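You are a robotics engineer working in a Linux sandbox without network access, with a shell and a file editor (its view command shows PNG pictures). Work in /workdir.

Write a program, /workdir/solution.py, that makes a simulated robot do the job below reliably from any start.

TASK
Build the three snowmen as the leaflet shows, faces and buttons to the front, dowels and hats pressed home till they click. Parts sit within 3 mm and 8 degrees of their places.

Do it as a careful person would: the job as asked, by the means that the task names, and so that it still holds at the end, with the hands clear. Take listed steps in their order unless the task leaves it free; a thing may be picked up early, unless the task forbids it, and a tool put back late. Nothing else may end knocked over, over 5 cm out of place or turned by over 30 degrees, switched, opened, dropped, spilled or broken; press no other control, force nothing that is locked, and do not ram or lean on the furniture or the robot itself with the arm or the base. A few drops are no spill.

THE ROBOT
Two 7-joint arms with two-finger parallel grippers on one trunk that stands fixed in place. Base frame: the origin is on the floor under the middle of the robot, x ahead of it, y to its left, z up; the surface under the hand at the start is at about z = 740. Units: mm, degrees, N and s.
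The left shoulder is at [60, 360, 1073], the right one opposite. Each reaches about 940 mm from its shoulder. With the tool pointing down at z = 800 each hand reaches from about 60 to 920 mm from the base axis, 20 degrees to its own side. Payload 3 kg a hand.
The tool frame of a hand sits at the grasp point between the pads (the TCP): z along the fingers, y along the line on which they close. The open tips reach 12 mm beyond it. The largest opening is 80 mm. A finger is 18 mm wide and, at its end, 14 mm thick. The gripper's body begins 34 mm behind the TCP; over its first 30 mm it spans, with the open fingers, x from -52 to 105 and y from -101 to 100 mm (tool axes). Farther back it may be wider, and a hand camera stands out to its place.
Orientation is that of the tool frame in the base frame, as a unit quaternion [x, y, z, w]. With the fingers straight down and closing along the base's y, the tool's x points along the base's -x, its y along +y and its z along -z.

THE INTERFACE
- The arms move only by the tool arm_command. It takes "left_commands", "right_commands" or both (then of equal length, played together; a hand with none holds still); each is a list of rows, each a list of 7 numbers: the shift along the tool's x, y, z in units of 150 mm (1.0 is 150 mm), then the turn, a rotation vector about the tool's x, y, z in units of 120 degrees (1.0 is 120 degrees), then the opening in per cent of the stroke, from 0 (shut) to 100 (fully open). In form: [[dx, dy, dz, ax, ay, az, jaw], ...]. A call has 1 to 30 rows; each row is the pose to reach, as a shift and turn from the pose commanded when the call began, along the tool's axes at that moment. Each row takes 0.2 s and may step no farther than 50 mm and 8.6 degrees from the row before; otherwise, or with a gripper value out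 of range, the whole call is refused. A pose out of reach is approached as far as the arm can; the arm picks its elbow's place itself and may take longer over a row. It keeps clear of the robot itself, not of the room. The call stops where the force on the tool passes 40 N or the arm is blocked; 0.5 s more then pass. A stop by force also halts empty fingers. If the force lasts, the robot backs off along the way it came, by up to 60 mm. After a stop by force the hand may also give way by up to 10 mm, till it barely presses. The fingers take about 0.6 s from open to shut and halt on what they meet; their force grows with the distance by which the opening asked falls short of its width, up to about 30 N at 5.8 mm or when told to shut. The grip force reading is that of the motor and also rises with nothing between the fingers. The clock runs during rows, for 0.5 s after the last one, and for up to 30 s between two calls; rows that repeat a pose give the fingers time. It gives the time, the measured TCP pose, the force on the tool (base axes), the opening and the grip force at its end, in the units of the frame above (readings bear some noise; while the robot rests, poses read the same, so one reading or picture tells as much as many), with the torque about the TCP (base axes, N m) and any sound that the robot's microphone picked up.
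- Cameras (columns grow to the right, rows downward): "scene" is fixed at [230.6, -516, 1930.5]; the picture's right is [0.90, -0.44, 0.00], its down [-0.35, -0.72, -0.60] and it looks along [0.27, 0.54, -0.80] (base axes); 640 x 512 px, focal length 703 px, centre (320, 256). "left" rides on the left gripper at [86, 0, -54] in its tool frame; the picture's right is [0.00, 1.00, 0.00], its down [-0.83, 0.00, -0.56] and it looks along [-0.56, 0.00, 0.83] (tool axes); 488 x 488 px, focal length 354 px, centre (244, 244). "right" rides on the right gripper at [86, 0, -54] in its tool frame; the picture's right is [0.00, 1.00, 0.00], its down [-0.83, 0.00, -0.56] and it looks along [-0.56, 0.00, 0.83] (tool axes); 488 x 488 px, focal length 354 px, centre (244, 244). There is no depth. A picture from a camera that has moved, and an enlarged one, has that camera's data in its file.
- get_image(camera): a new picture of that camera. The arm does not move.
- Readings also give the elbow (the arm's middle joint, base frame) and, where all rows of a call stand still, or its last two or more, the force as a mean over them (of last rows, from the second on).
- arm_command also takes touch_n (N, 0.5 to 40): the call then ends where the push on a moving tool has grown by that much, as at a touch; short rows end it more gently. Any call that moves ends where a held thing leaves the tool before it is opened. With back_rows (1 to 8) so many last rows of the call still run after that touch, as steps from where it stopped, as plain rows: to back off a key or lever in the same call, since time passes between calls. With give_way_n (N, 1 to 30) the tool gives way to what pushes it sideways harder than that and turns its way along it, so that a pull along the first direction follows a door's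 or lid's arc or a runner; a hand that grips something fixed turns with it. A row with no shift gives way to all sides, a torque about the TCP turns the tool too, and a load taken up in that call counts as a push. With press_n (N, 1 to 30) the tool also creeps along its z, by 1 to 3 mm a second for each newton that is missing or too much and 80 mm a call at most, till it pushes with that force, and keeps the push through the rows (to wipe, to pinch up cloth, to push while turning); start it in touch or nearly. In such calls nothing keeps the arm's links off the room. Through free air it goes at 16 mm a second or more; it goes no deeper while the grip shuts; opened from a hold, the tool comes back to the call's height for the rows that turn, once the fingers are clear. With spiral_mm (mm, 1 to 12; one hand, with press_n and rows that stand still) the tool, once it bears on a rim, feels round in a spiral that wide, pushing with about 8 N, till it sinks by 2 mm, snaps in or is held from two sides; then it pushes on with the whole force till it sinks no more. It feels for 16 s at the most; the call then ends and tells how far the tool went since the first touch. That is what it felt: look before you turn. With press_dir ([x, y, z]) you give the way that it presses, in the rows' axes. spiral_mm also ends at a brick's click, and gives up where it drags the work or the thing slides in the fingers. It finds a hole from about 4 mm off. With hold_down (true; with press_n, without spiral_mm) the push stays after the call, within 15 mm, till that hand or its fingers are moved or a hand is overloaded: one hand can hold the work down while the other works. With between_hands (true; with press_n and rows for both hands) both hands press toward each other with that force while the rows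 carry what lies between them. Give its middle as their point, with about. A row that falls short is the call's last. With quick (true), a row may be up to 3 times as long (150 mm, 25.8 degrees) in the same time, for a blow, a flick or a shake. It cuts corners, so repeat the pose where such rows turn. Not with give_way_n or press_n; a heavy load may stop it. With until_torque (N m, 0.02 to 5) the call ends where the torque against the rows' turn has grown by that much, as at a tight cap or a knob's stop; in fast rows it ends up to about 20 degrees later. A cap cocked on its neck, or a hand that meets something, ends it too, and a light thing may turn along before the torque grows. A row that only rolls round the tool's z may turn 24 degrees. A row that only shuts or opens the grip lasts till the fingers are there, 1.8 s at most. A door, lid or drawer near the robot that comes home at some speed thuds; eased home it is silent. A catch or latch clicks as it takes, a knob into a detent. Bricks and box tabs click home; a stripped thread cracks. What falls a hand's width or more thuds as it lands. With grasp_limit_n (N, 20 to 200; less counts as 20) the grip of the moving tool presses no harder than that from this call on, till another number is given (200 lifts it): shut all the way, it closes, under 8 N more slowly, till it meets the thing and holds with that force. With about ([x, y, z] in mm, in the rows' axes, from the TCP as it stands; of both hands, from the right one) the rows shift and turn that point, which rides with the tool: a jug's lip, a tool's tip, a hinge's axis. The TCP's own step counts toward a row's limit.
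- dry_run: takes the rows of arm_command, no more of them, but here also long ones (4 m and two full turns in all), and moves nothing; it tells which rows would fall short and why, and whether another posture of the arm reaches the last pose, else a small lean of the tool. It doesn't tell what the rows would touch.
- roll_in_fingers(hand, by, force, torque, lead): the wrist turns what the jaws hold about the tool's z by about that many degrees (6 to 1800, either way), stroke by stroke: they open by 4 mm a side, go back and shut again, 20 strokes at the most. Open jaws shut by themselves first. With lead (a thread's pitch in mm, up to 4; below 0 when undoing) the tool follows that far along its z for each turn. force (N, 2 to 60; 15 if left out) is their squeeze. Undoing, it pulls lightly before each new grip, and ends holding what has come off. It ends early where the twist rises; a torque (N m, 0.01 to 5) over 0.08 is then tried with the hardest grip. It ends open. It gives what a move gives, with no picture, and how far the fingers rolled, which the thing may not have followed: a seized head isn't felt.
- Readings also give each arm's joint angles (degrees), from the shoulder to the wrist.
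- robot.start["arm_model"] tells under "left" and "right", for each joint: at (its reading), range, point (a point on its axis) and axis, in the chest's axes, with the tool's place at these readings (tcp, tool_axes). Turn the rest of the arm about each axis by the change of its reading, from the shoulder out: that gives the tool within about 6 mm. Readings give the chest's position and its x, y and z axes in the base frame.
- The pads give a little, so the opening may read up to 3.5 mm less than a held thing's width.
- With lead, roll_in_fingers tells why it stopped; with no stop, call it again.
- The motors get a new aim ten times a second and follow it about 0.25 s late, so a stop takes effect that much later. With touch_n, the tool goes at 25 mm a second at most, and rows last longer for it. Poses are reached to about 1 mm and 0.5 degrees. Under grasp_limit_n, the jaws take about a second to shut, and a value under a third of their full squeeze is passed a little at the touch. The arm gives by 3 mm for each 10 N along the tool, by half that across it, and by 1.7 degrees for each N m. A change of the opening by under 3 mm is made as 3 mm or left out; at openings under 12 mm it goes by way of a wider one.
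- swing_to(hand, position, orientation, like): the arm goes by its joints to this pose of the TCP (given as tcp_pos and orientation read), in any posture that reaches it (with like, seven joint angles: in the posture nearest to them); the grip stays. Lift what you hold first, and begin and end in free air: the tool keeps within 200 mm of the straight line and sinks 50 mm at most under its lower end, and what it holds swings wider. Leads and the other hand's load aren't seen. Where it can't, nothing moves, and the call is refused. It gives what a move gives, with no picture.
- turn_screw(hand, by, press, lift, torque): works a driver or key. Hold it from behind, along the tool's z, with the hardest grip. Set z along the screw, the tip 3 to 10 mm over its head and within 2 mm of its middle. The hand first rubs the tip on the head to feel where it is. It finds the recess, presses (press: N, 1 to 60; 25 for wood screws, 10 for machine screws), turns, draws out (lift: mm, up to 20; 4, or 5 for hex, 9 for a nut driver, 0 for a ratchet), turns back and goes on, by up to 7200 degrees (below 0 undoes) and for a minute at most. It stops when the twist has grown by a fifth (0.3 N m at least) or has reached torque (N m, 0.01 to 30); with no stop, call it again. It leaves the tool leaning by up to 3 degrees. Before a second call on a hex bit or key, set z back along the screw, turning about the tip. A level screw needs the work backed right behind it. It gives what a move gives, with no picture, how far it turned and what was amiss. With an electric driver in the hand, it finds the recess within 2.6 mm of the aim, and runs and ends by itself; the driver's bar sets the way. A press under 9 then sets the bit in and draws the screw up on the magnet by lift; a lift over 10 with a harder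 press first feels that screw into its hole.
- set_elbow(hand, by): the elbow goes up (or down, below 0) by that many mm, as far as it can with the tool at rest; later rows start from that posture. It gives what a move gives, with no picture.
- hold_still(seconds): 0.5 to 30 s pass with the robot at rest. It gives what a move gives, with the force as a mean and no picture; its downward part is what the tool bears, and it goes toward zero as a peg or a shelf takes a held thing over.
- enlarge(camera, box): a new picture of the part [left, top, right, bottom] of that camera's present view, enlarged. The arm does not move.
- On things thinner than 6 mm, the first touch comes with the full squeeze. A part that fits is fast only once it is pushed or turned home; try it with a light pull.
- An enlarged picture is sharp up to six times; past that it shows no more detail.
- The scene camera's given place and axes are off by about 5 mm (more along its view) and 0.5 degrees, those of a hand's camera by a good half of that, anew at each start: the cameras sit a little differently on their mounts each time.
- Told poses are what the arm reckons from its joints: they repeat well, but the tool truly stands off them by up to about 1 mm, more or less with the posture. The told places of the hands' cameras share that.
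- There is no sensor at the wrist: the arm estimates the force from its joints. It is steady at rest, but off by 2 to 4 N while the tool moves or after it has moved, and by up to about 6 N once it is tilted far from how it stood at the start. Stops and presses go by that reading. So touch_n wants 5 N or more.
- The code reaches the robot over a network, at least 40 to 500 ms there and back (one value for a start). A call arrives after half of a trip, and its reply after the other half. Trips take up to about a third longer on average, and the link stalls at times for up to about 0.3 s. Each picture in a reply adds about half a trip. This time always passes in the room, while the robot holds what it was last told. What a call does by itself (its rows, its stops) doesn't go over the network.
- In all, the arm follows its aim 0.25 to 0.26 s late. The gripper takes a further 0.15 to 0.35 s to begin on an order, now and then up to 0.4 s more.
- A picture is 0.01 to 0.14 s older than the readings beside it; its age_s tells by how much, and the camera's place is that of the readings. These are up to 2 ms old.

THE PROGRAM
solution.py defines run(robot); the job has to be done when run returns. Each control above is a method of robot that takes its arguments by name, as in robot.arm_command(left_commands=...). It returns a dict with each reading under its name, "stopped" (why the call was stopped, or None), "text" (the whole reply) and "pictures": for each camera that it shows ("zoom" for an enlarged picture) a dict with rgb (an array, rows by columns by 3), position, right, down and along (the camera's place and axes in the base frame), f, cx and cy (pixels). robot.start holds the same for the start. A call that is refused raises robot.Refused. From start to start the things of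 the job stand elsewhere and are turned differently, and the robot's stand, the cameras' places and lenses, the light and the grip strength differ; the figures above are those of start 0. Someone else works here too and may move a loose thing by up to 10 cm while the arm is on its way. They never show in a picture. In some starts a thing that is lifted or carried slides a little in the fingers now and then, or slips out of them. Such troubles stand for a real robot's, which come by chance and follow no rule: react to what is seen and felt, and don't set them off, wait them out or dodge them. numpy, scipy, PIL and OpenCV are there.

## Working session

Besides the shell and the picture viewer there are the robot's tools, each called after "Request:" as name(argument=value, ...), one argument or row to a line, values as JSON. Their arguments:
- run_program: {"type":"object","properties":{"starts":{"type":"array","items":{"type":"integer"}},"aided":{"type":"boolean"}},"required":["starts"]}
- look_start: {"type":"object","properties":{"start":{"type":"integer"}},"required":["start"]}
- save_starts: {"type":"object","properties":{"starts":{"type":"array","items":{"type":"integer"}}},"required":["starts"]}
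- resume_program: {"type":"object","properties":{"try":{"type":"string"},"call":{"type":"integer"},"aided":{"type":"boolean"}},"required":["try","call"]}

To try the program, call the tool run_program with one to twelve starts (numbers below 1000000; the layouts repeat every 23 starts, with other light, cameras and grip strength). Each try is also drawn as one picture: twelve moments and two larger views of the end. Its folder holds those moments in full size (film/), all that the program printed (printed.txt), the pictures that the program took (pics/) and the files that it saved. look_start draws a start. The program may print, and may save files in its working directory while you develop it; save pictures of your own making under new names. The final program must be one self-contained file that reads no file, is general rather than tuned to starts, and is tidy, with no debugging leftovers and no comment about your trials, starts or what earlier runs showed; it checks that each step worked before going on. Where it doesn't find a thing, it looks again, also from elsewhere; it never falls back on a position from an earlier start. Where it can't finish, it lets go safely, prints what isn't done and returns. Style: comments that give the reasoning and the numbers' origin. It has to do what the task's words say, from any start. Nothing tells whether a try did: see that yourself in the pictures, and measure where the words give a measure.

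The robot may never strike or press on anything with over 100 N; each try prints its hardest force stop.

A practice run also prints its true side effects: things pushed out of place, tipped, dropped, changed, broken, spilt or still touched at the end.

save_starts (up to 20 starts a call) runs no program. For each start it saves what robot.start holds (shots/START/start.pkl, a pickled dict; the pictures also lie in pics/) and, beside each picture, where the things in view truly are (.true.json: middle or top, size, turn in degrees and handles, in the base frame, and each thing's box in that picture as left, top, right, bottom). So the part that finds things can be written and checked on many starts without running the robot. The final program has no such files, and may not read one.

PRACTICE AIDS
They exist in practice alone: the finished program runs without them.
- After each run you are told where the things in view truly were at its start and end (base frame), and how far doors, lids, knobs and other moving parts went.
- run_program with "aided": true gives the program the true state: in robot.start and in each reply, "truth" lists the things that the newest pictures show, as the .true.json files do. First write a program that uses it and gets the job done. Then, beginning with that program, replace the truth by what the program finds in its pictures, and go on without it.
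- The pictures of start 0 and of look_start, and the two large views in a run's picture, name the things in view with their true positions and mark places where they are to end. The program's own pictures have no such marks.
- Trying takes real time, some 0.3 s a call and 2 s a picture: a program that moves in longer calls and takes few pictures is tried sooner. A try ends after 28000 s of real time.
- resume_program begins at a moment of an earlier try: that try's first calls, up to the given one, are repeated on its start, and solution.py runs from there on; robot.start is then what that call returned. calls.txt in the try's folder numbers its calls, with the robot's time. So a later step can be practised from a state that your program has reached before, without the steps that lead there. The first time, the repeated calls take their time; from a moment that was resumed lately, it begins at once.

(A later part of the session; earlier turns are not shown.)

```bash
cd /workdir; cat src/00_head.py src/a_kin.py src/b_parts.py src/c_world.py
```

```text
"""Builds the three bead snowmen of the leaflet.

Order (the leaflet's): dowels, balls, bellies, scarves, heads, hats, each colour on its own socket.
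Every part is found in the hand cameras' pictures, taken with a grasp that a collision model shows
to be free both where the part lies and where it goes, measured again in the fingers, set in place
and checked. A part that lies the wrong way for that is first set down better on a free spot.
Units: mm, degrees, N.
"""
from collections import namedtuple
from contextlib import suppress
from copy import copy
from itertools import product

import cv2
import numpy as np
from scipy.optimize import least_squares
from scipy.sparse.csgraph import dijkstra
from scipy.spatial import ConvexHull
from scipy.spatial.distance import cdist
from scipy.spatial.transform import Rotation
from scipy.special import expit

X, Y, Z = np.eye(3)


# ---------------------------------------------------------------- geometry

def unit(v):
    v = np.asarray(v, float)
    return v / np.maximum(np.linalg.norm(v, axis=-1, keepdims=True), 1e-9)


def turn(axis, degrees):
    """Rotation matrices about an axis; takes one angle or many."""
    vector = np.asarray(degrees, float)[..., None] * unit(axis)
    matrices = Rotation.from_rotvec(vector.reshape(-1, 3), degrees=True).as_matrix()
    return matrices.reshape(vector.shape[:-1] + (3, 3))


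def turn_between(a, b):
    """Rotation vector (degrees, base axes) that takes orientation a to orientation b."""
    relative = b @ np.swapaxes(a, -1, -2)
    vector = Rotation.from_matrix(relative.reshape(-1, 3, 3)).as_rotvec(degrees=True)
    return vector.reshape(relative.shape[:-2] + (3,))


def align(a, b):
    """The least rotations that take directions a to directions b."""
    axis = np.cross(a, b)
    return turn(axis + 1e-7 * np.cross(a, (0.6, 0.8, 0.01)), angle(a, b))


def upright(R):
    """The nearest orientation whose z points straight up."""
    return align(R[:, 2], Z) @ R


def angle(a, b):
    return np.degrees(np.arccos(np.clip(np.sum(unit(a) * unit(b), axis=-1), -1, 1)))


def grid(*values):
    """All combinations of the values, as one flat array for each."""
    return [array.ravel() for array in np.meshgrid(*values, indexing='ij')]


class Chain:
    """Kinematics of one arm, from the model that the robot tells. Works on many postures at once."""

    def __init__(self, model, chest_position, chest_axes):
        chest = np.array(chest_axes, float).T
        self.at = np.array(model['at'], float)
        self.low, self.high = np.array(model['range'], float).T
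        self.points = np.array(model['point']) @ chest.T + chest_position
        self.axes = unit(np.array(model['axis']) @ chest.T)
        self.tcp = chest @ model['tcp'] + chest_position
        self.tool_axes = Rotation.from_matrix(chest @ np.array(model['tool_axes']).T).as_matrix()
        self.cross = np.array([np.cross(np.eye(3), axis) for axis in self.axes])

    def links(self, q):
        """Rigid motion (rotations, shifts) of each link away from the model's own posture."""
        change = np.radians(np.atleast_2d(q) - self.at)[..., None, None]
        local = np.eye(3) + np.sin(change) * self.cross + (1 - np.cos(change)) * (self.cross @ self.cross)
        R, t = np.empty_like(local), np.empty(local.shape[:3])
        last_R, last_t = np.eye(3), np.zeros(3)
        for i, point in enumerate(self.points):
            R[:, i] = last_R @ local[:, i]
            t[:, i] = last_t + last_R @ point - R[:, i] @ point
            last_R, last_t = R[:, i], t[:, i]
        return R, t

    def tool(self, q):
        R, t = self.links(q)
        return R[:, 6] @ self.tcp + t[:, 6], R[:, 6] @ self.tool_axes

    def solve(self, q, p, R, rounds=25, keep=0.0):
        """Damped least squares from postures q to tool poses (p, R), `keep` degrees inside the joint ranges.

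        Returns the postures and what they miss the poses by (mm; a degree counts as 3.5 mm).
        """
        q = np.atleast_2d(q).astype(float)
        low, high = self.low + keep, self.high - keep
        for i in range(rounds + 1):
            LR, Lt = self.links(q)
            tcp = LR[:, 6] @ self.tcp + Lt[:, 6]
            error = np.hstack([p - tcp, 200 * np.radians(turn_between(LR[:, 6] @ self.tool_axes, R))])
            miss = np.linalg.norm(error, axis=1)
            if i == rounds or miss.max() < 0.05:
                return q, miss
            axes = np.einsum('nijk,ik->nij', LR, self.axes)
            arms = tcp[:, None] - np.einsum('nijk,ik->nij', LR, self.points) - Lt
            J = np.concatenate([np.cross(axes, arms), 200 * axes], axis=2)
            for _ in range(2):
                system = np.swapaxes(J, 1, 2) @ J + 30 * np.eye(6)
                step = np.degrees(J @ np.linalg.solve(system, error[..., None]))[..., 0]
                J = J * ~((q <= low) & (step < 0) | (q >= high) & (step > 0))[..., None]
            step /= np.maximum(1, np.abs(step).max(axis=1, keepdims=True) / 25)
            q = np.clip(q + step, low, high)


# ---------------------------------------------------------------- the kit

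COLOURS = ('red', 'green', 'blue')
BEADS = ('ball', 'belly', 'head')
STEPS = ('dowel', 'ball', 'belly', 'scarf', 'head', 'hat')

# Sizes of the kit's parts, measured in enlarged pictures.
SOCKET_ALONG = {'red': 86.5, 'green': -3.5, 'blue': -86.5}     # from the middle of the base, to its left
SOCKET_RING, SOCKET_DEPTH = 12.0, 15.0                         # radius of the painted ring; depth of the hole
DOWEL_LENGTH = {'red': 155.0, 'green': 137.0, 'blue': 120.0}
DOWEL_RADIUS, DOWEL_PAINT = 4.0, 32.0
BEAD_DIAMETER = {'red': (55, 45, 36), 'green': (47, 38, 31), 'blue': (39, 32, 27)}
BEAD_FLAT, BEAD_MOUTH = 0.89, 6.15                             # height over diameter; radius of the countersink
SCARF_RADIUS, SCARF_HEIGHT = {'red': 18.0, 'green': 15.8, 'blue': 14.0}, 8.0
HAT_SIZE = {'red': (19.3, 12.0, 26.0), 'green': (17.6, 10.9, 23.5), 'blue': (15.9, 9.7, 21.0)}  # brim, crown, height
HAT_BRIM = 3.0


def circle(radius, count):
    return radius * direction(np.arange(count) * 360 / count, 0)


def dome(count):
    """Directions spread evenly over the upper half of a sphere, along a spiral of golden angles."""
    return direction(137.508 * np.arange(count), np.degrees(np.arcsin(np.arange(count) / count)))


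def direction(azimuth, elevation):
    a, e = np.radians(azimuth), np.radians(elevation)
    return np.stack(np.broadcast_arrays(np.cos(e) * np.cos(a), np.cos(e) * np.sin(a), np.sin(e)), axis=-1)


class Piece:
    """A convex solid of revolution of one material, from its profile of (height, radius) pairs."""

    def __init__(self, material, profile):
        self.material, self.profile = material, profile
        self.span = profile[0][0], profile[-1][0]
        self.points = np.vstack([circle(r, 40) + h * Z for h, r in profile])

    def raised(self, by):
        return Piece(self.material, [(h + by, r) for h, r in self.profile])


def disc(material, radius):
    return [Piece(material, [(0, radius), (0.01, radius)])]


class Shape:
    """One part of the kit. Its frame has z up along the hole and, for beads, x out of the face.

    pieces: what it looks like; balls: spheres (x, y, z, radius) that stand for it in collision tests;
    low, high: its ends along z; grips: (height, width) where the fingers can close on it;
    rests: the tilts at which it lies still on a table; marks: (material, place) of a bead's spots.
    """

    def __init__(self, kind, colour):
        self.kind, self.colour, self.name = kind, colour, f'{colour} {kind}'
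        self.is_bead, self.clicks, self.is_soft = kind in BEADS, kind in ('dowel', 'hat'), kind == 'scarf'
        {'dowel': self.dowel, 'scarf': self.scarf, 'hat': self.hat}.get(kind, self.bead)()
        self.painted = [piece for piece in self.pieces if piece.material]
        self.points = np.vstack([piece.points for piece in self.pieces])
        self.low, self.high = self.points[:, 2].min(), self.points[:, 2].max()
        self.balls = np.array(self.balls, float)
        self.radius = self.points[:, 0].max()

    def stand(self, R):
        """Height of the origin over the surface that the part lies on, when turned so."""
        return -(R[..., 2, :] @ self.points.T).min(axis=-1)

    def dowel(self):
        """The origin is the middle of the painted tip."""
        r, top = DOWEL_RADIUS, DOWEL_PAINT / 2
        foot = top - DOWEL_LENGTH[self.colour]
        self.pieces = [Piece(None, [(foot, r - 1.2), (foot + 1.5, r), (-top, r)]),
                       Piece(self.colour, [(-top, r), (top - 2.5, r), (top, r - 1.8)])]
        self.balls = [(0, 0, h, r + 0.3) for h in np.linspace(foot + r + 0.3, top - r, 26)]
        self.grips, self.rests = [(height, 2 * r) for height in (0, -20, -50, -80)], [90]

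    def scarf(self):
        r, h = SCARF_RADIUS[self.colour], SCARF_HEIGHT / 2
        self.pieces = [Piece(self.colour, [(-h, r - 1.8), (1.8 - h, r), (h - 1.8, r), (h, r - 1.8)])]
        self.balls = [(*point, h) for point in circle(r - h, 12)]
        self.grips, self.rests = [(0, 2 * r)], [0]

    def hat(self):
        """The origin is the middle of the crown's black upper part."""
        brim, crown, height = HAT_SIZE[self.colour]
        band = HAT_BRIM + 0.35 * (height - HAT_BRIM)
        low = -(band + height) / 2
        self.pieces = [Piece('hat', [(low, brim), (low + HAT_BRIM, brim)]),
                       Piece(self.colour, [(low + HAT_BRIM, crown), (low + band, crown)]),
                       Piece('hat', [(low + band, crown - 0.3), (low + height - 0.8, crown + 0.2),
                                     (low + height, crown - 0.6)])]
        self.balls = [(0, 0, low + height / 2, min(crown, height / 2))]
        self.balls += [(*point + (low + 1.5) * Z, 1.5) for point in circle(brim - 1.5, 28)]
        self.balls += [(*point + (low + height - 4) * Z, 4) for point in circle(crown - 3.7, 8)]
        self.grips = [(0, 2 * crown), (low + HAT_BRIM / 2, 2 * brim)]
        self.rests = [0, 90 + np.degrees(np.arctan2(brim - crown, height - HAT_BRIM)), 180]

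    def bead(self):
        """A sphere about the origin, cut flat at both ends. Its side is faceted, so it also rests aslant."""
        r = BEAD_DIAMETER[self.colour][BEADS.index(self.kind)] / 2
        angles = np.linspace(-1, 1, 17) * np.arcsin(BEAD_FLAT)
        self.pieces = [Piece('white', list(zip(r * np.sin(angles), r * np.cos(angles))))]
        self.balls = [(0, 0, 0, r)]
        self.grips, self.rests = [(0, 2 * r)], [0, 42, 67, 90, 113, 138, 180]
        spots = {'ball': [(0, 9)], 'belly': [(0, 36), (0, 9), (0, -17)], 'head': [(-45, -2), (45, -2)]}[self.kind]
        self.marks = [(self.colour, (r + 1.2) * direction(*spot)) for spot in spots]
        if self.kind == 'head':
            self.marks += [('black', (r + 1) * direction(side, 19.3)) for side in (-22, 22)]
            self.marks += [('orange', (r + 4.2) * direction(0, -2))]
            self.balls += [(r + 2, 0, 0, 3), (r + 6, 0, 0, 2), (r + 10, 0, 0, 1.5)]


SHAPES = {(kind, colour): Shape(kind, colour) for kind in STEPS for colour in COLOURS}
BEAD_SHAPES = [shape for shape in SHAPES.values() if shape.is_bead]


# ---------------------------------------------------------------- the bench, and what may collide

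class Box:
    """A box from its x, y and z ranges, turned by `lean` degrees about y through its middle."""

    def __init__(self, x, y, z, lean=0.0):
        ranges = np.array([x, y, z], float)
        self.middle, self.half, self.axes = ranges.mean(axis=1), np.abs(np.diff(ranges)[:, 0]) / 2, turn(Y, lean)

    def distance(self, points):
        """Distance of points from the box; below zero inside it."""
        beyond = np.abs((points - self.middle) @ self.axes) - self.half
        outside = np.maximum(beyond, 0)
        return np.sqrt(np.einsum('...i,...i', outside, outside)) + np.minimum(beyond.max(axis=-1), 0)

    def entry(self, origin, rays, grown=0.0):
        """How far along each ray from the origin the box begins; inf where the ray passes it."""
        start, rays = (origin - self.middle) @ self.axes, rays @ self.axes + 1e-9
        a, b = (-self.half - grown - start) / rays, (self.half + grown - start) / rays
        near, far = np.minimum(a, b).max(axis=-1), np.maximum(a, b).min(axis=-1)
        return np.where((near < far) & (near > 0), near, np.inf)

    def grid(self, spacing=np.inf):
        """Its corners, and points along its edges."""
        ticks = [np.linspace(-1, 1, 2 + int(2 * half / spacing)) for half in self.half]
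        points = np.stack(np.meshgrid(*ticks), axis=-1).reshape(-1, 3)
        return self.middle + (points[(np.abs(points) == 1).sum(axis=1) >= 2] * self.half) @ self.axes.T


# The fixed furniture, measured in pictures from the middle of the snowmen's base (x back, y left).
TABLE_TOP, BASE_TOP = 740.0, 770.0
SURFACES = [Box((-1000, 1000), (-1500, 1500), (0, TABLE_TOP)),
            Box((-113, 210), (-440, 440), (0, 749)),                          # work board
            Box((-40, 40), (-133, 137), (0, BASE_TOP)),
            *(Box((137, 153), (y - 8, y + 8), (0, 756)) for y in (-70, 0, 70))]  # the scarves' stands
RACK_TOP, RACK_FLOOR, RACK_HOLES = 772.0, 753.0, (-379.5, -319.5, -259.5)
RACK = Box((127, 163), (-407, -231), (0, RACK_TOP))
OBSTACLES = [RACK,
             Box((-53, 53), (98, 135), (0, 759)),                             # stops round the base
             Box((-53, 53), (-131, -96), (0, 759)),
             Box((-21, 21), (-146, 150), (0, 759)),
             Box((-1000, 1000), (524, 900), (0, 2500)),                       # left wall
             Box((433, 900), (-1500, 1500), (0, 2500)),                       # back wall
             Box((303, 363), (-292, 135), (712, 1012), lean=28.7),            # leaflet
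             Box((265, 500), (-1500, 300), (1020, 1115)),                     # chalk shelf
             Box((-700, 60), (425, 600), (1255, 1350)),                       # coat pegs
             Box((225, 430), (265, 465), (0, 775)),                           # crumpled cloth
             Box((235, 400), (325, 410), (0, 805)),
             Box((262, 400), (305, 430), (0, 848)),
             Box((-20, 430), (-900, -455), (0, 790))]                         # towel
TABLE_RANGE = np.array([(-375, 430), (-620, 520)])

# The hand in its tool frame: the spans that the robot tells, refined from pictures.
HAND = [Box((-20.5, 20.5), (-101, 101), (-56, -34)), Box((-26, 26), (-101, 101), (-80, -56)),
        Box((-32, 32), (-104, 101), (-107, -80)), Box((-45, 45), (-45, 45), (-160, -107)),
        Box((-32, 32), (-104, 84), (-145, -107)), Box((-52, -20), (-16, 16), (-80, -44)),
        Box((81, 105), (-13, 13), (-76, -52), lean=-34),                      # camera
        Box((28, 84), (-5, 5), (-86.5, -76.5), lean=-22)]                     # its stalk
HAND_POINTS = np.vstack([box.grid(30) for box in HAND])
CAMERA_PLACE, CAMERA_LEAN = np.array([86.0, 0, -54]), 34.2
WIDEST = 80.0
TRUNK = np.array([(0, 0, z, 70.0) for z in range(700, 1300, 50)])


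def fingers(gap):
    """The two fingertips and the two finger bodies at that opening."""
    return [Box(x, side * (gap / 2 + np.array(y)), z) for side in (-1, 1)
            for x, y, z in [((-9, 9), (0, 14), (-6, 12)), ((-10.5, 10.5), (3, 26), (-34, -6))]]


def hand_axes(azimuth, pitch, roll=0.0):
    """Tool axes with the camera's side toward `azimuth` and the fingers leaning that way by `pitch`."""
    return turn(Z, azimuth) @ turn(X, roll) @ turn(-Y, pitch) @ np.diag([1.0, -1, -1])


def carried(balls, p, R):
    """Spheres (x, y, z, radius) given in a frame, at one or many poses of that frame."""
    centres = np.asarray(p)[..., None, :] + balls[:, :3] @ np.swapaxes(R, -1, -2)
    return np.concatenate([centres, np.broadcast_to(balls[:, 3:], centres.shape[:-1] + (1,))], axis=-1)


def between(balls, others):
    """Least distance of each set of spheres (n, m, 4) from the other spheres."""
    flat = balls.reshape(-1, 4)
    apart = cdist(flat[:, :3], others[:, :3]) - flat[:, 3:] - others[:, 3]
    return apart.reshape(len(balls), -1).min(axis=1, initial=FAR)


FAR = 60.0      # clearances beyond this are of no interest


class Thing:
    """A part on the bench. Till a bead's spots are seen, its shape is a guess by size and its turn is open."""

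    def __init__(self, shape, p, R):
        self.shape, self.p, self.R = shape, p, R
        self.named = self.oriented = not shape.is_bead
        self.built = self.clicked = False
        self.pixel = np.inf         # pixel size (mm) of the finest picture that has placed it
        self.hint = None            # the way its face seemed to look in a distant picture
        self.expected = None        # the orientation in which the hand has set it down
        self.examined = False       # whether it has been looked at closely where it now lies
        self.moves = 0              # how often it has been set down anew
        self.hemmed_in = False      # whether a search for a free grasp has failed on it before

    def is_standing_dowel(self):
        return self.shape.kind == 'dowel' and self.R[2, 2] > 0.95

    def balls(self):
        return carried(self.shape.balls if self.oriented else self.shape.balls[:1], self.p, self.R)


class Bench:
    """Where the base and the parts are."""

    def __init__(self):
        self.origin, self.axes = np.zeros(3), np.eye(3)
        self.things = []

    def local(self, points):
        return (points - self.origin) @ self.axes

    def point(self, x, y, z):
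        return self.origin + self.axes @ np.array([x, y, z], float)

    def socket(self, colour):
        return self.point(0, SOCKET_ALONG[colour], BASE_TOP)

    def ground(self, points):
        """Height of the surface under the points."""
        xy = self.local(points)[..., :2]
        return np.max([(box.middle[2] + box.half[2]) * (np.abs(xy - box.middle[:2]) < box.half[:2]).all(axis=-1)
                       for box in SURFACES], axis=0)

    def on_table(self, points):
        xy = self.local(points)[..., :2]
        return ((xy > TABLE_RANGE[:, 0]) & (xy < TABLE_RANGE[:, 1])).all(axis=-1)

    def seat(self, shape):
        """The pose that the leaflet gives a part; a bead's face looks to the base's front."""
        below = [SHAPES[kind, shape.colour] for kind in STEPS[1:STEPS.index(shape.kind)]]
        foot = -SOCKET_DEPTH if shape.kind == 'dowel' else sum(part.high - part.low for part in below)
        return self.socket(shape.colour) + (foot - shape.low) * Z, self.axes @ turn(Z, 180)

    def known(self, shape):
        return next((thing for thing in self.things if thing.named and thing.shape is shape), None)

    def stack(self, colour):
        """The parts that a snowman has so far, in the leaflet's order."""
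        return sorted((thing for thing in self.things if thing.built and thing.shape.colour == colour),
                      key=lambda thing: STEPS.index(thing.shape.kind))

    def engaged(self, thing, depth=2.0):
        """Whether a part is on its dowel, or a dowel in its socket, by that many mm at least."""
        shape, seat = thing.shape, self.seat(thing.shape)[0]
        mouth = BASE_TOP if shape.kind == 'dowel' else BASE_TOP - SOCKET_DEPTH + DOWEL_LENGTH[shape.colour]
        return np.linalg.norm((thing.p - seat)[:2]) < 7 and seat[2] - 8 < thing.p[2] < mouth - shape.low - depth

    def balls(self, skip=()):
        return np.vstack([np.zeros((0, 4))] + [thing.balls() for thing in self.things if thing not in skip])

    def room(self, balls, boxes=SURFACES + OBSTACLES):
        """Least distance of each set of spheres (n, m, 4) from the furniture."""
        centres, radii = self.local(balls[..., :3]), balls[..., 3]
        middles = centres.mean(axis=1)
        extent = (np.linalg.norm(centres - middles[:, None], axis=2) + radii).max(axis=1)
        least = np.full(len(balls), FAR)
        for box in boxes:
            near = box.distance(middles) - extent < least
            least[near] = np.minimum(least[near], (box.distance(centres[near]) - radii[near]).min(axis=1))
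        return least

    def hand_room(self, p, R, gap, skip=()):
        """Least distance of the hand, at each pose, from the furniture and the parts."""
        boxes = HAND + fingers(gap)
        points = np.vstack([HAND_POINTS] + [box.grid(10) for box in boxes[len(HAND):]])
        least = self.room(carried(np.column_stack([points, np.zeros(len(points))]), p, R))
        balls = self.balls(skip)
        pose, ball = np.nonzero(cdist(p - 55 * R[:, :, 2], balls[:, :3]) - balls[:, 3] < 140 + least[:, None])
        local = np.einsum('ni,nij->nj', balls[ball, :3] - p[pose], R[pose])
        np.minimum.at(least, pose, np.min([box.distance(local) for box in boxes], axis=0) - balls[ball, 3])
        return least
```

```bash
cd /workdir; cat src/d_vision.py
```

```text
# ---------------------------------------------------------------- pictures

# Tones as (log red/green, log blue/green), which shade changes little; lit and shaded samples of each.
TONES = {
    'white': [(0.04, -0.06), (0.09, -0.16), (-0.07, -0.06)],
    'wood': [(0.18, -0.36), (0.25, -0.50), (0.33, -0.66), (0.37, -0.43), (0.47, -0.55), (0.30, -0.30)],
    'mat': [(-0.41, -0.22), (-0.48, -0.02), (-0.27, -0.16)],
    'red': [(0.55, -0.04), (0.75, -0.05), (0.95, -0.15), (0.72, -0.22)],
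    'green': [(-0.28, -0.43), (-0.22, -0.65), (-0.40, -0.55), (-0.17, -0.36)],
    'blue': [(-0.30, 0.35), (-0.16, 0.20), (-0.45, 0.50)],
    'orange': [(0.60, -0.72), (0.75, -0.70), (0.72, -0.95)],
}


def sample(image, uv):
    """The image's values at pixel positions (..., 2), interpolated."""
    flat = np.ascontiguousarray(uv.reshape(-1, uv.shape[-2], 2), np.float32)
    values = cv2.remap(image, flat, None, cv2.INTER_LINEAR, borderMode=cv2.BORDER_REPLICATE)
    return values.reshape(uv.shape[:-1] + image.shape[2:])


class View:
    """A picture, its camera, and what each pixel seems to be made of."""

    def __init__(self, picture, mount=np.zeros(6), white=np.full(3, 200.0)):
        self.f = picture['f']
        self.centre = np.array([picture['cx'], picture['cy']]) - 0.5
        self.told = np.array(picture['position']), Rotation.from_matrix(
            np.column_stack([picture['right'], picture['down'], picture['along']])).as_matrix()
        self.remount(mount)
        self.rgb = cv2.GaussianBlur(picture['rgb'].astype(np.float32), (0, 0), 0.9) * np.float32(200 / white)
        self.size = np.array(self.rgb.shape[1::-1])
        self.robot = np.zeros(self.rgb.shape[:2], np.uint8)      # pixels that the robot hides
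        self.hide(np.zeros((0, 4)))
        log = np.log(self.rgb + 2)
        a, b = log[..., 0] - log[..., 1], log[..., 2] - log[..., 1]
        apart = {name: np.min([(a - ta) ** 2 + (b - tb) ** 2 for ta, tb in tones], axis=0)
                 for name, tones in TONES.items()}
        nearest = np.min(list(apart.values()), axis=0)
        like = {name: np.exp((nearest - d) / 0.02) for name, d in apart.items()}
        total = sum(like.values())
        self.share = {name: value / total for name, value in like.items()}
        # Black parts read 25 to 60 where the white fingers read 200; shaded beads and wood are brighter.
        self.light = log.max(axis=2)
        dark = expit((np.log(62) - self.light) / 0.13)
        self.share['black'] = dark * (1 - sum(self.share[name] for name in COLOURS))
        self.share['white'] *= 1 - dark
        # A hat is grey: the dark base and the shadows have over 16 more red than blue, and the mat over 9
        # more green than red. Where it is quite grey, as on its lit top, it reads up to 100.
        red, green, blue = np.moveaxis(self.rgb, 2, 0)
        grey = expit((14 - np.abs(red - blue - 2)) / 2) * expit((9 - green + red) / 1.5)
        limit = np.clip(65 * np.exp(3 * (0.15 - a + b)), 60, 100)
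        self.share['hat'] = grey * expit((np.log(limit) - self.light) / 0.13)

    def remount(self, mount):
        """Applies the mount's error: a shift (mm) and a turn (degrees) in the camera's own axes."""
        position, axes = self.told
        self.eye = position + axes @ mount[:3]
        self.axes = axes @ Rotation.from_rotvec(mount[3:], degrees=True).as_matrix()

    def project(self, points):
        local = (points - self.eye) @ self.axes
        return self.centre + self.f * local[..., :2] / np.maximum(local[..., 2:], 1)

    def ray(self, uv):
        uv = (np.asarray(uv, float) - self.centre) / self.f
        return unit(np.concatenate([uv, np.ones_like(uv[..., :1])], axis=-1) @ self.axes.T)

    def at_height(self, uv, z):
        ray = self.ray(uv)
        return self.eye + ray * (z - self.eye[2]) / np.minimum(ray[..., 2:], -1e-3)

    def pixel(self, point):
        """Size of a pixel (mm) at that point."""
        return (point - self.eye) @ self.axes[:, 2] / self.f

    def discs(self, image, balls, values):
        """Fills the outlines of spheres, the nearer ones last."""
        local = (balls[:, :3] - self.eye) @ self.axes
        distance = np.linalg.norm(local, axis=1)
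        for i in np.argsort(-distance):
            if local[i, 2] > max(balls[i, 3], 0.3 * distance[i]):
                radius = self.f * balls[i, 3] * distance[i] / local[i, 2] ** 2
                middle = np.rint(self.project(balls[i, :3])).astype(int).tolist()
                cv2.circle(image, middle, int(radius + 1), float(values[i]), -1)

    def hide(self, balls):
        """From now on, what lies behind these spheres counts as hidden."""
        self.front = np.full(self.robot.shape, np.inf, np.float32)
        self.discs(self.front, balls, np.linalg.norm(balls[:, :3] - self.eye, axis=1) - 0.7 * balls[:, 3])
        self.front[self.robot > 0] = 0

    def shows(self, points):
        """Which points fall in the picture and aren't hidden."""
        uv = np.rint(self.project(points)).astype(int)
        inside = ((uv >= 1) & (uv < self.size - 1)).all(axis=-1)
        uv = np.clip(uv, 0, self.size - 1)
        return inside & (self.front[uv[..., 1], uv[..., 0]] > np.linalg.norm(points - self.eye, axis=-1))

    def blobs(self, material, within=True):
        """The patches of a material, each as an array of its pixels' positions."""
        count, labels, stats, _ = cv2.connectedComponentsWithStats(
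            ((self.share[material] > 0.5) & (self.robot == 0) & within).astype(np.uint8))
        return [np.argwhere(labels[top:top + rows, left:left + columns] == label)[:, ::-1] + (left, top)
                for label, (left, top, columns, rows, area) in enumerate(stats) if label and area >= 6]

    def paint(self, image, points, value):
        """Fills the convex outline of the points; returns the indices of its corners."""
        uv = np.clip(self.project(points), -5000, 5000).astype(np.float32)
        corners = cv2.convexHull(uv, returnPoints=False)[:, 0]
        cv2.fillConvexPoly(image, np.rint(uv[corners] * 8).astype(np.int32), value, shift=3)
        return corners

    def draw(self, pieces, p, R):
        """The pieces from far to near, a picture of their numbers (from 1), and their outlines in space."""
        eye = R[:, 2] @ (self.eye - p)
        pieces = sorted(pieces, key=lambda piece: -abs(eye - np.clip(eye, *piece.span)))
        labels, loops = np.zeros_like(self.robot), []
        for label, piece in enumerate(pieces, 1):
            points = p + piece.points @ R.T
            corners = self.paint(labels, points, label)
            loops.append(points[np.append(corners, corners[0])])
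        return pieces, labels, loops

    def match(self, pieces, p, R):
        """How much of the part is in sight, and how much of that has the part's colours (0 to 1 each)."""
        pieces, labels, _ = self.draw(pieces, p, R)
        shown, shares = [], []
        for label, piece in enumerate(pieces, 1):
            if piece.material:
                points = p + piece.points @ R.T
                shown.append(self.shows(points).mean())
                share = self.share[piece.material][
                    (labels == label) & (self.front > np.linalg.norm(points.mean(axis=0) - self.eye))]
                # The root of the area gives a small piece, such as a hat's band, its say.
                shares.append((share.sum() / max(len(share), 1), np.sqrt(len(share)) + 1e-6))
        return np.mean(shown), np.average([share for share, _ in shares], weights=[size for _, size in shares])

    def cover(self, pieces, p, R):
        """By how many square mm the part's colours outweigh all others inside its outline."""
        pieces, labels, _ = self.draw(pieces, p, R)
        labels *= self.front > np.linalg.norm(p - self.eye)
        return self.pixel(p) ** 2 * sum((2 * self.share[piece.material][labels == label] - 1).sum()
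                                        for label, piece in enumerate(pieces, 1))

    def outline(self, pieces, p, R, count=64):
        """Per piece: its material, points on its visible outline, and their outward normals across the view."""
        pieces, labels, loops = self.draw(pieces, p, R)
        materials = np.array(['nothing'] + [str(piece.material) for piece in pieces])
        step = max(0.6, 1.5 * self.pixel(p))
        for label, (piece, loop) in enumerate(zip(pieces, loops), 1):
            run = np.append(0, np.cumsum(np.linalg.norm(np.diff(self.project(loop), axis=0), axis=1)))
            at = (np.arange(count)[:, None] + [0.5, 0.3, 0.7]) * run[-1] / count
            points, before, after = np.stack([np.interp(at.T, run, column) for column in loop.T], axis=-1)
            normals = unit(np.cross(after - before, points - self.eye))
            normals *= np.sign(np.sum(normals * (points - loop.mean(axis=0))))
            sides = points + np.array([-step, step])[:, None, None] * normals
            uv = np.clip(np.rint(self.project(sides)).astype(int), 0, self.size - 1)
            inner, outer = labels[uv[..., 1], uv[..., 0]]
            keep = self.shows(sides).all(axis=0) & (inner == label) & (materials[outer] != materials[label])
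            if keep.any():
                yield piece.material, points[keep], normals[keep]

    def edges(self, material, points, normals, reach):
        """How far along each normal the picture's edge lies, and how clear it is (0 to 1).

        An edge counts where the material ends; bare wood on wood has only its step in brightness.
        """
        pixel = self.pixel(points.mean(axis=0))
        reach = max(reach, 2.5 * pixel)
        step = max(0.7 * pixel, reach / 16)
        n = int(np.ceil(reach / step))
        offsets = np.arange(-n - 3, n + 4) * step
        uv = self.project(points[:, None] + offsets[:, None] * normals[:, None])
        rgb = sample(self.rgb, uv)
        slope = np.linalg.norm(rgb[:, 2:] - rgb[:, :-2], axis=2)
        if material is None:
            wide = np.linalg.norm(rgb[:, 5:-1] - rgb[:, 1:-5], axis=2) / (rgb[:, 3:-3].mean(axis=2) + 20)
            clear = np.clip(wide / 0.2, 0, 1)
        else:
            share = sample(self.share[material], uv)
            clear = np.clip((share[:, :-6] - share[:, 6:]) / 0.5, 0, 1)
        score = clear * np.sqrt(slope[:, 2:-2]) * np.exp(-0.7 * (offsets[3:-3] / reach) ** 2)
        best, rows = score.argmax(axis=1), np.arange(len(points))
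        near = slope[rows[:, None], best[:, None] + np.arange(5)]
        near = (near - near.min(axis=1, keepdims=True)) ** 2 + 1e-6
        return offsets[best + 3] + step * (near @ np.arange(-2, 3)) / near.sum(axis=1), clear[rows, best]


Fit = namedtuple('Fit', 'p R support swell')


def fit(pieces, p, R, views, reach=4.0, slack=(50, 50, 50), slack_axes=np.eye(3), tilt_slack=0.01,
        pivot=0.0, swell_slack=0.2):
    """Moves a part from pose (p, R) till its outline lies on the pictures' edges.

    The slacks tell how far the start is to be trusted: the place of the point `pivot` mm up its axis
    (mm along slack_axes), its tilt (degrees) and its size (mm). Returns the pose, the share of the
    outline that the pictures bear out, and by how much the outline is wider than the part's.
    """
    anchor, axis0, swell, support = p + pivot * R[:, 2], R[:, 2], 0.0, 0.0
    for reach in reach * np.array([1, 0.7, 0.45, 0.3, 0.2]):
        rows, wanted, weights, good = [], [], [], []
        for view in views:
            tolerance = max(0.4, view.pixel(p))
            for material, points, normals in view.outline(pieces, p, R):
                offsets, clear = view.edges(material, points + swell * normals, normals, max(reach, 1.0))
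                rows.append(np.column_stack([normals, np.radians(np.cross(points - p, normals)), 1 + 0 * clear]))
                wanted.append(offsets)
                weights.append(clear ** 2 * (0.4 / tolerance) ** 2)
                good.append(clear * (np.abs(offsets) < 1.5 * tolerance))
        if sum(map(len, rows)) < 12:
            return Fit(p, R, 0.0, 0.0)
        rows, wanted, weights = np.vstack(rows), np.concatenate(wanted), np.concatenate(weights)
        support = np.concatenate(good).mean()
        # The trust in the start, as further equations in the shift, the turn and the swell.
        prior = np.zeros((8, 7))
        prior[:3, :6] = slack_axes.T @ np.hstack([np.eye(3), np.radians(np.cross(np.eye(3), pivot * R[:, 2]).T)])
        prior[3:7, 3:], prior[7, 3:6] = np.eye(4), R[:, 2]
        pull = np.r_[(anchor - p - pivot * R[:, 2]) @ slack_axes, np.degrees(np.cross(R[:, 2], axis0)), -swell, 0]
        trust = 1 / np.r_[slack, [tilt_slack] * 3, swell_slack, 0.1]
        prior, pull, change = prior * trust[:, None], pull * trust, np.zeros(7)
        for scale in np.maximum(np.array([1, 0.5, 0.25, 0.25]) * reach, 0.7):
            # Errors along an outline are alike, so a point counts as one of 0.7 mm, not of 0.1 mm.
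            w = weights / (1 + ((wanted - rows @ change) / scale) ** 2) ** 2 / 0.7 ** 2
            change = np.linalg.solve(rows.T @ (w[:, None] * rows) + prior.T @ prior,
                                     rows.T @ (w * wanted) + prior.T @ pull)
        p, swell = p + change[:3], swell + change[6]
        R = Rotation.from_rotvec(change[3:6], degrees=True).as_matrix() @ R
    return Fit(p, R, support, swell)
```

```bash
cd /workdir; cat src/e_find.py
```

```text
# ---------------------------------------------------------------- finding the base and the parts

def find_base(view):
    """Origin and axes of the base, from three painted rings in a row at the right distances; or None."""
    spots = []
    for colour in COLOURS:
        places = [(view.at_height(blob.mean(axis=0), BASE_TOP), len(blob)) for blob in view.blobs(colour)]
        spots.append([place for place, area in places if 100 < area * view.pixel(place) ** 2 < 700])
    found, least = None, 7.0
    for red, green, blue in product(*spots):
        origin, along = (red + blue) / 2 * (1, 1, 0), unit(red - blue)
        expected = origin + BASE_TOP * Z + np.outer(list(SOCKET_ALONG.values()), along)
        error = np.linalg.norm(expected - (red, green, blue), axis=1).max()
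        if error < least:
            found, least = (origin, np.column_stack([np.cross(along, Z), along, Z])), error
    return found


def find_socket(view, colour, near, reach=4.0):
    return fit(disc(colour, SOCKET_RING), near, np.eye(3), [view], reach, slack=(20, 20, 0.01), swell_slack=0.5)


def calibrate(views, bench):
    """A camera's mount error, and the base's pose with it, from the rings in pictures from several sides."""
    seen = []
    for view in views:
        origin, axes = find_base(view) or (bench.origin, bench.axes)
        for colour, along in SOCKET_ALONG.items():
            ring = find_socket(view, colour, origin + along * axes[:, 1] + BASE_TOP * Z)
            if ring.support > 0.7 and view.shows(ring.p + circle(SOCKET_RING, 8)).all():
                seen.append((view, along, view.project(ring.p)))
    if len(seen) < 9:
        return None

    def misses(x):
        """In units of what is to be expected: 0.3 mm for a ring, and the mount's and the table's given errors."""
        out = [x[:3] / (3, 3, 6), x[3:6] / 0.35, [(x[8] - BASE_TOP) / 0.7]]
        for view, along, uv in seen:
            view.remount(x[:6])
            ring = x[6:9] + along * direction(90 + x[9], 0)
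            out.append((view.project(ring) - uv) * view.pixel(ring) / 0.3)
        return np.concatenate(out)

    heading = np.degrees(np.arctan2(bench.axes[1, 0], bench.axes[0, 0]))
    x = least_squares(misses, np.r_[np.zeros(6), bench.point(0, 0, BASE_TOP), heading], loss='soft_l1', f_scale=2).x
    return x[:6], x[6:9] * (1, 1, 0), turn(Z, x[9])


def open_table(view, bench):
    """Pixels that show the table, and no furniture, robot, painted ring or known part."""
    columns, rows = np.meshgrid(*(np.arange(1.5, size, 4) for size in view.size))
    uv = np.stack([columns, rows], axis=-1)
    rays, ground = view.ray(uv), view.at_height(uv, TABLE_TOP + 10)
    free = bench.on_table(ground) & (rays[..., 2] < -0.3)
    for box in OBSTACLES:
        if box.middle[2] + box.half[2] > RACK_TOP:
            entry = box.entry(bench.local(view.eye), rays @ bench.axes, grown=6)
            free &= entry > np.linalg.norm(ground - view.eye, axis=-1)
    free = cv2.resize(free.astype(np.uint8), view.size.tolist(), interpolation=cv2.INTER_NEAREST)
    balls = np.vstack([bench.balls()] + [(*bench.socket(colour), SOCKET_RING) for colour in COLOURS]) + (0, 0, 0, 2.5)
    view.discs(free, balls, np.zeros(len(balls)))
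    for thing in bench.things:
        view.paint(free, thing.p + thing.shape.points @ thing.R.T, 0)
    return (free > 0) & (view.robot == 0)


def resting(bench, view, uv, stand):
    """Where an origin seen at that pixel is, if it stands so high over a surface; one place for each surface."""
    places = []
    for top in sorted({box.middle[2] + box.half[2] for box in SURFACES}):
        place = view.at_height(uv, top + stand)
        if bench.on_table(place) and bench.ground(place) <= top and (bench.ground(place + circle(7, 6)) == top).any():
            places.append(place)
    return places


def size_up(bench, views, p, radius, reach):
    """The bead whose size suits a round outline near p, with its place on the surface under it."""
    uv, found = views[0].project(p), []
    for shape in sorted(BEAD_SHAPES, key=lambda shape: abs(shape.radius - radius))[:1]:
        for place in resting(bench, views[0], uv, 0.93 * shape.radius):
            for _ in range(2):
                result = fit(shape.pieces, place, np.eye(3), views, reach, (20, 20, 1.5), swell_slack=5)
                measured = shape.radius + result.swell
                before, shape = shape, min(BEAD_SHAPES, key=lambda shape: abs(shape.radius - measured))
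                place = views[0].at_height(views[0].project(result.p), place[2] + shape.radius - before.radius)
            found.append((result.support, shape, result.p))
    return max(found, key=lambda entry: entry[0], default=(0, None, None))


def discover_beads(bench, view, free):
    white = ((view.share['white'] > 0.5) & (view.share['hat'] < 0.5) & free).astype(np.uint8)
    filled = np.zeros_like(white)
    cv2.drawContours(filled, cv2.findContours(cv2.morphologyEx(white, cv2.MORPH_OPEN, np.ones((5, 5))),
                                              cv2.RETR_EXTERNAL, cv2.CHAIN_APPROX_SIMPLE)[0], -1, 1, -1)
    depth = cv2.distanceTransform(filled, cv2.DIST_L2, 5)
    for _ in range(14):
        _, pixels, _, uv = cv2.minMaxLoc(depth)
        if pixels < 5:
            return
        cv2.circle(depth, uv, int(1.6 * pixels), 0, -1)
        place = view.at_height(uv, TABLE_TOP + 25)
        radius = pixels * view.pixel(place) * (view.ray(uv) @ view.axes[:, 2]) ** 0.3
        if radius > 6:
            support, shape, p = size_up(bench, [view], place, radius + 1, 6)
            if support > 0.5:
                shown, alike = view.match(shape.pieces, p, np.eye(3))
                if shown > 0.6 and alike > 0.6:
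                    yield Thing(shape, p, np.eye(3))


def refit(bench, thing, views, reach=4.0):
    """A fit with the freedom that the part has where it is: on its surface, or about a dowel's foot."""
    shape, flat = thing.shape, abs(thing.R[2, 2]) > 0.999
    if thing.is_standing_dowel():
        play = 0.3 if thing.built else 1.5
        return fit(shape.pieces, thing.p, thing.R, views, reach, (play, play, 0.7), tilt_slack=2, pivot=shape.low)
    if bench.engaged(thing):
        return fit(shape.pieces, thing.p, thing.R, views, reach, (0.7, 0.7, 1.2))
    sink = thing.p[2] - bench.ground(thing.p) - shape.stand(thing.R)
    p, play = (thing.p - sink * Z, 0.4) if flat and thing.oriented and abs(sink) < 3 else (thing.p, 1.2)
    return fit(shape.pieces, p, thing.R, views, reach, (20, 20, play if shape.is_bead else 0.3),
               tilt_slack=0.01 if flat or shape.is_bead else 0.3, swell_slack=0.3 if thing.named else 1.0)


def band_shows(thing, views):
    """Only the band tells whose hat it is; from above it hardly shows."""
    band = []
    for view in views:
        pieces, labels, _ = view.draw(thing.shape.pieces, thing.p, thing.R)
        band += list(view.share[thing.shape.colour][labels == 1 + pieces.index(thing.shape.pieces[1])])
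    return sum(band) > max(25, 0.4 * len(band))


def likeliest(bench, view, options):
    """That of the guessed parts which the picture bears out best once it is fitted, if any."""
    options.sort(key=lambda thing: -view.match(thing.shape.pieces, thing.p, thing.R)[1])
    best, most = None, 0.0
    for thing in options[:8]:
        thing.p, thing.R, support, swell = refit(bench, thing, [view], 5)
        shown, alike = view.match(thing.shape.pieces, thing.p, thing.R)
        score = support + alike - abs(swell) / 4
        if shown > 0.7 and support > 0.5 and alike > 0.45 and score > most:
            best, most = thing, score
    if best and best.shape.kind == 'hat':
        best.named = band_shows(best, [view])
    return best


def discover_standing_dowels(bench, view, _):
    """Dowels stand in the rack's holes, or loose in a socket."""
    feet = [bench.point(RACK.middle[0], y, RACK_FLOOR) for y in RACK_HOLES]
    feet += [bench.socket(colour) - SOCKET_DEPTH / 2 * Z for colour in COLOURS]
    for colour in COLOURS:
        dowel = SHAPES['dowel', colour]
        tips = [(view.at_height(blob.mean(axis=0), foot[2] - dowel.low), foot)
                for blob in view.blobs(colour) for foot in feet]
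        yield likeliest(bench, view, [Thing(dowel, tip, align(Z, tip - foot))
                                      for tip, foot in tips if np.linalg.norm((tip - foot)[:2]) < 14])


def patches_of(view, shape, free):
    """Middles (pixels) of the free patches that have about the size and the colour of a scarf, hat or dowel's tip."""
    blobs = [(blob.mean(axis=0), len(blob)) for blob in view.blobs(shape.pieces[-1].material, free)]
    least = 200 if shape.kind == 'hat' else 50
    return [uv for uv, count in blobs if least < count * view.pixel(view.at_height(uv, BASE_TOP)) ** 2 < 2500]


def discover_upright(bench, view, free):
    """Hats and scarves that stand as they came."""
    for shapes in [[SHAPES['hat', colour] for colour in COLOURS]] + [[SHAPES['scarf', colour]] for colour in COLOURS]:
        for uv in patches_of(view, shapes[0], free):
            yield likeliest(bench, view, [Thing(shape, place - (shape.low + shape.high) / 2 * Z, np.eye(3)) for shape in shapes
                                          for place in resting(bench, view, uv, (shape.high - shape.low) / 2)])


def observe(bench, view, held=None):
    """Brings the bench up to date with a whole picture: drops what is gone, and adds what is new."""
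    certain = [thing for thing in bench.things
               if thing is held or thing.built or thing.named and bench.engaged(thing)]
    for thing in [thing for thing in bench.things if thing not in certain]:
        view.hide(bench.balls([thing]))
        shown, alike = view.match(thing.shape.pieces, thing.p, thing.R)
        pixel = view.pixel(thing.p)
        if shown < 0.6 or not in_sight(bench, view.eye, thing.p):
            continue
        result = refit(bench, thing, [view])
        moved = np.linalg.norm(result.p - thing.p) > 4 + 2 * max(pixel, min(thing.pixel, 2))
        if alike < 0.35 or moved and result.support > 0.5:
            bench.things.remove(thing)
        elif result.support > 0.5:
            certain.append(thing)
            if pixel < 1.3 * thing.pixel or np.linalg.norm(result.p - thing.p) > 2 + 2 * pixel:
                thing.p, thing.R, thing.pixel = result.p, result.R, pixel
    for discover in (discover_standing_dowels, discover_upright, discover_beads):
        view.hide(bench.balls())
        for thing in filter(None, discover(bench, view, open_table(view, bench))):
            balls = thing.balls()[None]
            # Parts touch at most; one that would lie inside another, or in the furniture, is a false sighting.
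            if min(between(balls, bench.balls())[0], bench.room(balls, OBSTACLES[1:])[0] + 6) > -4:
                twin = [other for other in bench.things if other.shape is thing.shape and thing.named and other.named]
                if not any(other in certain or other.pixel < view.pixel(thing.p) / 2 for other in twin):
                    bench.things = [other for other in bench.things if other not in twin] + [thing]
                    thing.pixel = view.pixel(thing.p)
    for thing in bench.things:
        if not thing.oriented and thing.hint is None:
            view.hide(bench.balls([thing]))
            spots = [spot for colour in COLOURS + ('orange',) for spot in spots_on(view, thing, colour, 0.1)]
            thing.hint = unit(np.mean(spots, axis=0)) if spots else None


def in_sight(bench, eye, point):
    """Whether no furniture stands between."""
    ray = unit(point - eye) @ bench.axes
    return all(box.entry(bench.local(eye), ray) > np.linalg.norm(point - eye) - 15 for box in OBSTACLES)


def patches_on(view, thing, material, border):
    """Middles (pixels) of the patches of a material on a bead, up to `border` mm beyond its outline."""
    inside = np.zeros_like(view.robot)
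    view.paint(inside, thing.p + circle(thing.shape.radius + border, 32) @ align(Z, view.eye - thing.p).T, 1)
    inside = (inside > 0) & (view.front > np.linalg.norm(thing.p - view.eye) - thing.shape.radius)
    least = 2.0 / view.pixel(thing.p) ** 2
    return np.array([blob.mean(axis=0) for blob in view.blobs(material, inside) if len(blob) > least]).reshape(-1, 2)


def spots_on(view, thing, material, least_facing):
    """Directions from a bead's middle to the spots of a material that face the camera."""
    rays = view.ray(patches_on(view, thing, material, 0.5))
    nearest = view.eye + rays * (rays @ (thing.p - view.eye))[:, None] - thing.p
    facing = np.sqrt(np.maximum(0, 1 - np.sum(nearest ** 2, axis=1) / thing.shape.radius ** 2))
    return (nearest / thing.shape.radius - facing[:, None] * rays)[facing > least_facing]


def find_hole(views, p, radius, axis=None, spread=8.0):
    """A bead's axis (either way along it) from the rim of its hole, and how clear the rim is (0 to 1)."""
    def clearness(axes, step):
        frames, scores = align(Z, axes), np.zeros((len(views), len(axes)))
        for score, view in zip(scores, views):
            ends = axes * np.sign(axes @ (view.eye - p))[:, None] * BEAD_FLAT * radius
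            near = np.sum(unit(ends) * unit(view.eye - p - ends), axis=1) > 0.3
            if near.any():
                offset = max(step, 0.8 * view.pixel(p))
                inner, outer = (p + ends[near, None] + circle(BEAD_MOUTH + side, 24) @ frames[near].transpose(0, 2, 1)
                                for side in (-offset, offset))
                uv = view.project(inner), view.project(outer)
                # The hole is darker than its flat rim; an eighth is a clear step. Buttons are dark but coloured.
                darker = np.clip((sample(view.light, uv[1]) - sample(view.light, uv[0])) / 0.12, -1, 1)
                plain = sample(view.share['white'], uv[1]) * sample(view.share['white'] + view.share['black'], uv[0])
                score[near] = np.mean(darker * plain * view.shows(outer), axis=1)
        return scores

    if axis is None:
        axes = dome(3500)
        axis, spread = axes[(np.maximum(clearness(axes, 0.9), 0) ** 2).sum(axis=0).argmax()], 3.0
    for spread, step in ((spread, 0.6), (spread / 5, 0.35)):
        axes = unit(np.column_stack([*grid(*[np.radians(np.linspace(-spread, spread, 15))] * 2), np.ones(225)]))
        axes = axes @ align(Z, axis).T
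        scores = clearness(axes, step)
        total = (np.maximum(scores, 0) ** 2).sum(axis=0)
        axis = unit(np.maximum(total - 0.9 * total.max(), 1e-9) @ axes)
    return axis, scores[:, total.argmax()].max()


def read_marks(views, thing, shapes, axis, head_start=0.0, materials=COLOURS + ('black', 'orange')):
    """Which of these beads, which way up on the axis and how turned, puts its spots where the pictures have them.

    Returns (score, shape, orientation) for each bead and way up, the best first. A spot where it should be
    counts for up to one, and one that is missing or too many counts one against. A bead with its top along
    the axis has the `head_start` over one upside down.
    """
    readings, p = [], thing.p
    for shape, (up, score) in product(shapes, ((axis, 0.0), (-axis, -head_start))):
        R = align(Z, up) @ turn(Z, np.arange(0, 360, 0.5))
        readings.append([np.full(len(R), score), shape, R])
    for view in views:
        seen = {material: patches_on(view, thing, material, 13 if material == 'orange' else 2)
                for material in materials}
        plain = {colour: len(spots_on(view, thing, colour, 0.45)) * (colour in materials) for colour in COLOURS}
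        for score, shape, R in readings:
            unexplained = sum(plain.values())
            for material, place in [mark for mark in shape.marks if mark[0] in materials]:
                points = p + R @ place
                facing = np.sum(unit(points - p) * unit(view.eye - points), axis=1)
                weight = np.clip((facing + 0.3 * (material == 'orange') - 0.15) / 0.3, 0, 1) * view.shows(points)
                apart = cdist(view.project(points), seen[material]).min(axis=1, initial=1e4) * view.pixel(p)
                # A spot is found to about a millimetre, or to 4 degrees round a large bead.
                near = 1 / (1 + (apart / max(1.8, 0.1 * shape.radius)) ** 2)
                score += weight * (2 * near - 1)
                if plain.get(material):
                    unexplained = unexplained - (weight > 0) * (apart < 4)
            score -= np.maximum(unexplained, 0)
    return sorted(((score.max(), shape, R[score.argmax()]) for score, shape, R in readings), key=lambda entry: -entry[0])


def centred(view, thing):
    """The view, shifted so that the bead is just where it is believed to be; two postures differ by a millimetre."""
    slack_axes = align(Z, view.eye - thing.p)
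    result = fit(thing.shape.pieces, thing.p, thing.R, [view], 3.0, (3, 3, 0.01), slack_axes, swell_slack=0.5)
    view = copy(view)
    view.eye = view.eye + (thing.p - result.p) * (result.support > 0.4)
    return view


def read_bead(bench, views, thing, shapes):
    """Places, names and orients a bead from close pictures, as far as they allow. Returns the outline's support."""
    if thing.named:
        thing.p, _, support, _ = refit(bench, thing, views)
    else:
        support, shape, p = size_up(bench, views, thing.p, thing.shape.radius, 4)
        thing.shape, thing.p = (shape, p) if shape else (thing.shape, thing.p)
    shifted = [centred(view, thing) for view in views]
    axis, clear = find_hole(shifted, thing.p, thing.shape.radius)
    if support < 0.4 or clear < 0.3:
        return support
    # A bead lies on a flat end or on a facet, which gives its tilt better than the hole's rim does.
    axis = axis if axis[2] > 0 else -axis
    rest = min(thing.shape.rests, key=lambda tilt: abs(tilt - angle(axis, Z)))
    if abs(rest - angle(axis, Z)) < 13:
        axis = direction(np.degrees(np.arctan2(axis[1], axis[0])), 90 - rest)
    expected = thing.expected
    as_left = expected is not None and abs(axis @ expected[:, 2]) > 0.9
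    axis = -axis if as_left and axis @ expected[:, 2] < 0 else axis
    thing.R = align(Z, axis)
    shapes = [thing.shape] if thing.named else [shape for shape in shapes if abs(shape.radius - thing.shape.radius) < 2.6]
    # One that lies as the hand has left it keeps its top, unless the spots clearly show that this was mistaken.
    readings = read_marks(shifted, thing, shapes, axis, 1.2 * as_left)
    if readings and readings[0][0] > 0:
        (score, shape, R), rival = readings[0], readings[1][0]
        thing.hint = R[:, 0]
        # Spots seen at the bead's limb are placed badly, and don't tell top from bottom.
        if min(angle(R[:, 0], view.eye - thing.p) for view in views) < 62 and score > max(0.45, rival + 0.6):
            thing.shape, thing.R, thing.named, thing.oriented = shape, R, True, True
    if not thing.oriented and as_left and (expected[2, 0] < -0.4 or len(views) >= 3):
        # Its spots are out of sight, so its turn is taken from the hand as well.
        thing.R, thing.oriented = align(expected[:, 2], axis) @ expected, True
    if thing.oriented:
        thing.p = refit(bench, thing, views).p
    return support


def triangulate(bench, views, material, p):
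    """The middle of the free patch of a material near p, from the pictures that show it; None if only one does."""
    rays = [view.ray(np.argwhere((view.share[material] > 0.5) & open_table(view, bench))[:, ::-1]) for view in views]
    for reach in 40, 30, 25:
        across, eyes = [], []
        for view, all_rays in zip(views, rays):
            near = all_rays[np.linalg.norm(np.cross(all_rays, p - view.eye), axis=1) < reach]
            if len(near) * view.pixel(p) ** 2 > 40:
                middle = unit(near.mean(axis=0))
                across.append(np.eye(3) - np.outer(middle, middle))
                eyes.append(view.eye)
        if len(eyes) < 2:
            return None
        p = np.linalg.solve(sum(across) + 1e-3 * np.eye(3), np.einsum('nij,nj->i', across, eyes) + 1e-3 * p)
    return p


def laid(bench, shape, p, R):
    """The pose nearest to (p, R) in which a part lies still on the surface under it."""
    axis = R[:, 2]
    rest = min(shape.rests, key=lambda tilt: abs(tilt - angle(axis, Z)))
    R = align(axis, direction(np.degrees(np.arctan2(axis[1], axis[0])), 90 - rest)) @ R
    return np.append(p[:2], bench.ground(p) + shape.stand(R)), R


def read_part(bench, views, shapes, near):
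    """The scarf, hat or dowel near a place, in whatever pose it has fallen, from close pictures; or None."""
    middle = triangulate(bench, views, shapes[0].pieces[-1].material, near)
    if middle is None:
        return None
    guesses = [(shape, middle - axis * (shape.painted[0].span[0] + shape.high) / 2, align(Z, axis))
               for shape in shapes for axis in np.vstack([dome(60)] if shape.is_soft else [dome(60), -dome(60)])]
    guesses.sort(key=lambda guess: -sum(view.cover(guess[0].painted, *guess[1:]) for view in views))
    guesses[7:] = [(shape, *laid(bench, shape, middle, np.eye(3))) for shape in shapes]
    found = []
    for shape, p, R in guesses:
        p, R, _, _ = fit(shape.painted, p, R, views, 5.0, (10, 10, 10), tilt_slack=12)
        # The short painted tip leaves a dowel's slope in doubt; the faint bare shaft has to settle it.
        for slope in (-14, -7, 0, 7, 14) if shape.kind == 'dowel' else [0]:
            sloped = turn(unit(np.cross(Z, R[:, 2]) + 1e-9), slope) @ R
            found.append((0.0, shape, fit(shape.pieces, p, sloped, views, 5.0, (10, 10, 10), tilt_slack=12)))
        # Most parts lie flat and don't lean on anything, and then their height and tilt are known exactly.
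        for slack in 12, 3, 0.01:
            result = fit(shape.pieces, *laid(bench, shape, p, R), views, 5.0, (10, 10, 0.1), tilt_slack=slack)
            p, R = result.p, result.R
        found.append((0.12, shape, result))
    best, most = None, 0.0
    for bonus, shape, (p, R, support, _) in found:
        thing, alike = Thing(shape, p, R), np.mean([view.match(shape.pieces, p, R)[1] for view in views])
        sunk = -bench.room(thing.balls()[None], SURFACES)[0]
        if sunk < 5 and support > 0.4 and alike > 0.5 and support + alike + bonus > most:
            best, most = thing, support + alike + bonus
            best.dbg = support, alike, bonus
    if best and len(shapes) > 1:
        best.named = band_shows(best, views)
    return best
```

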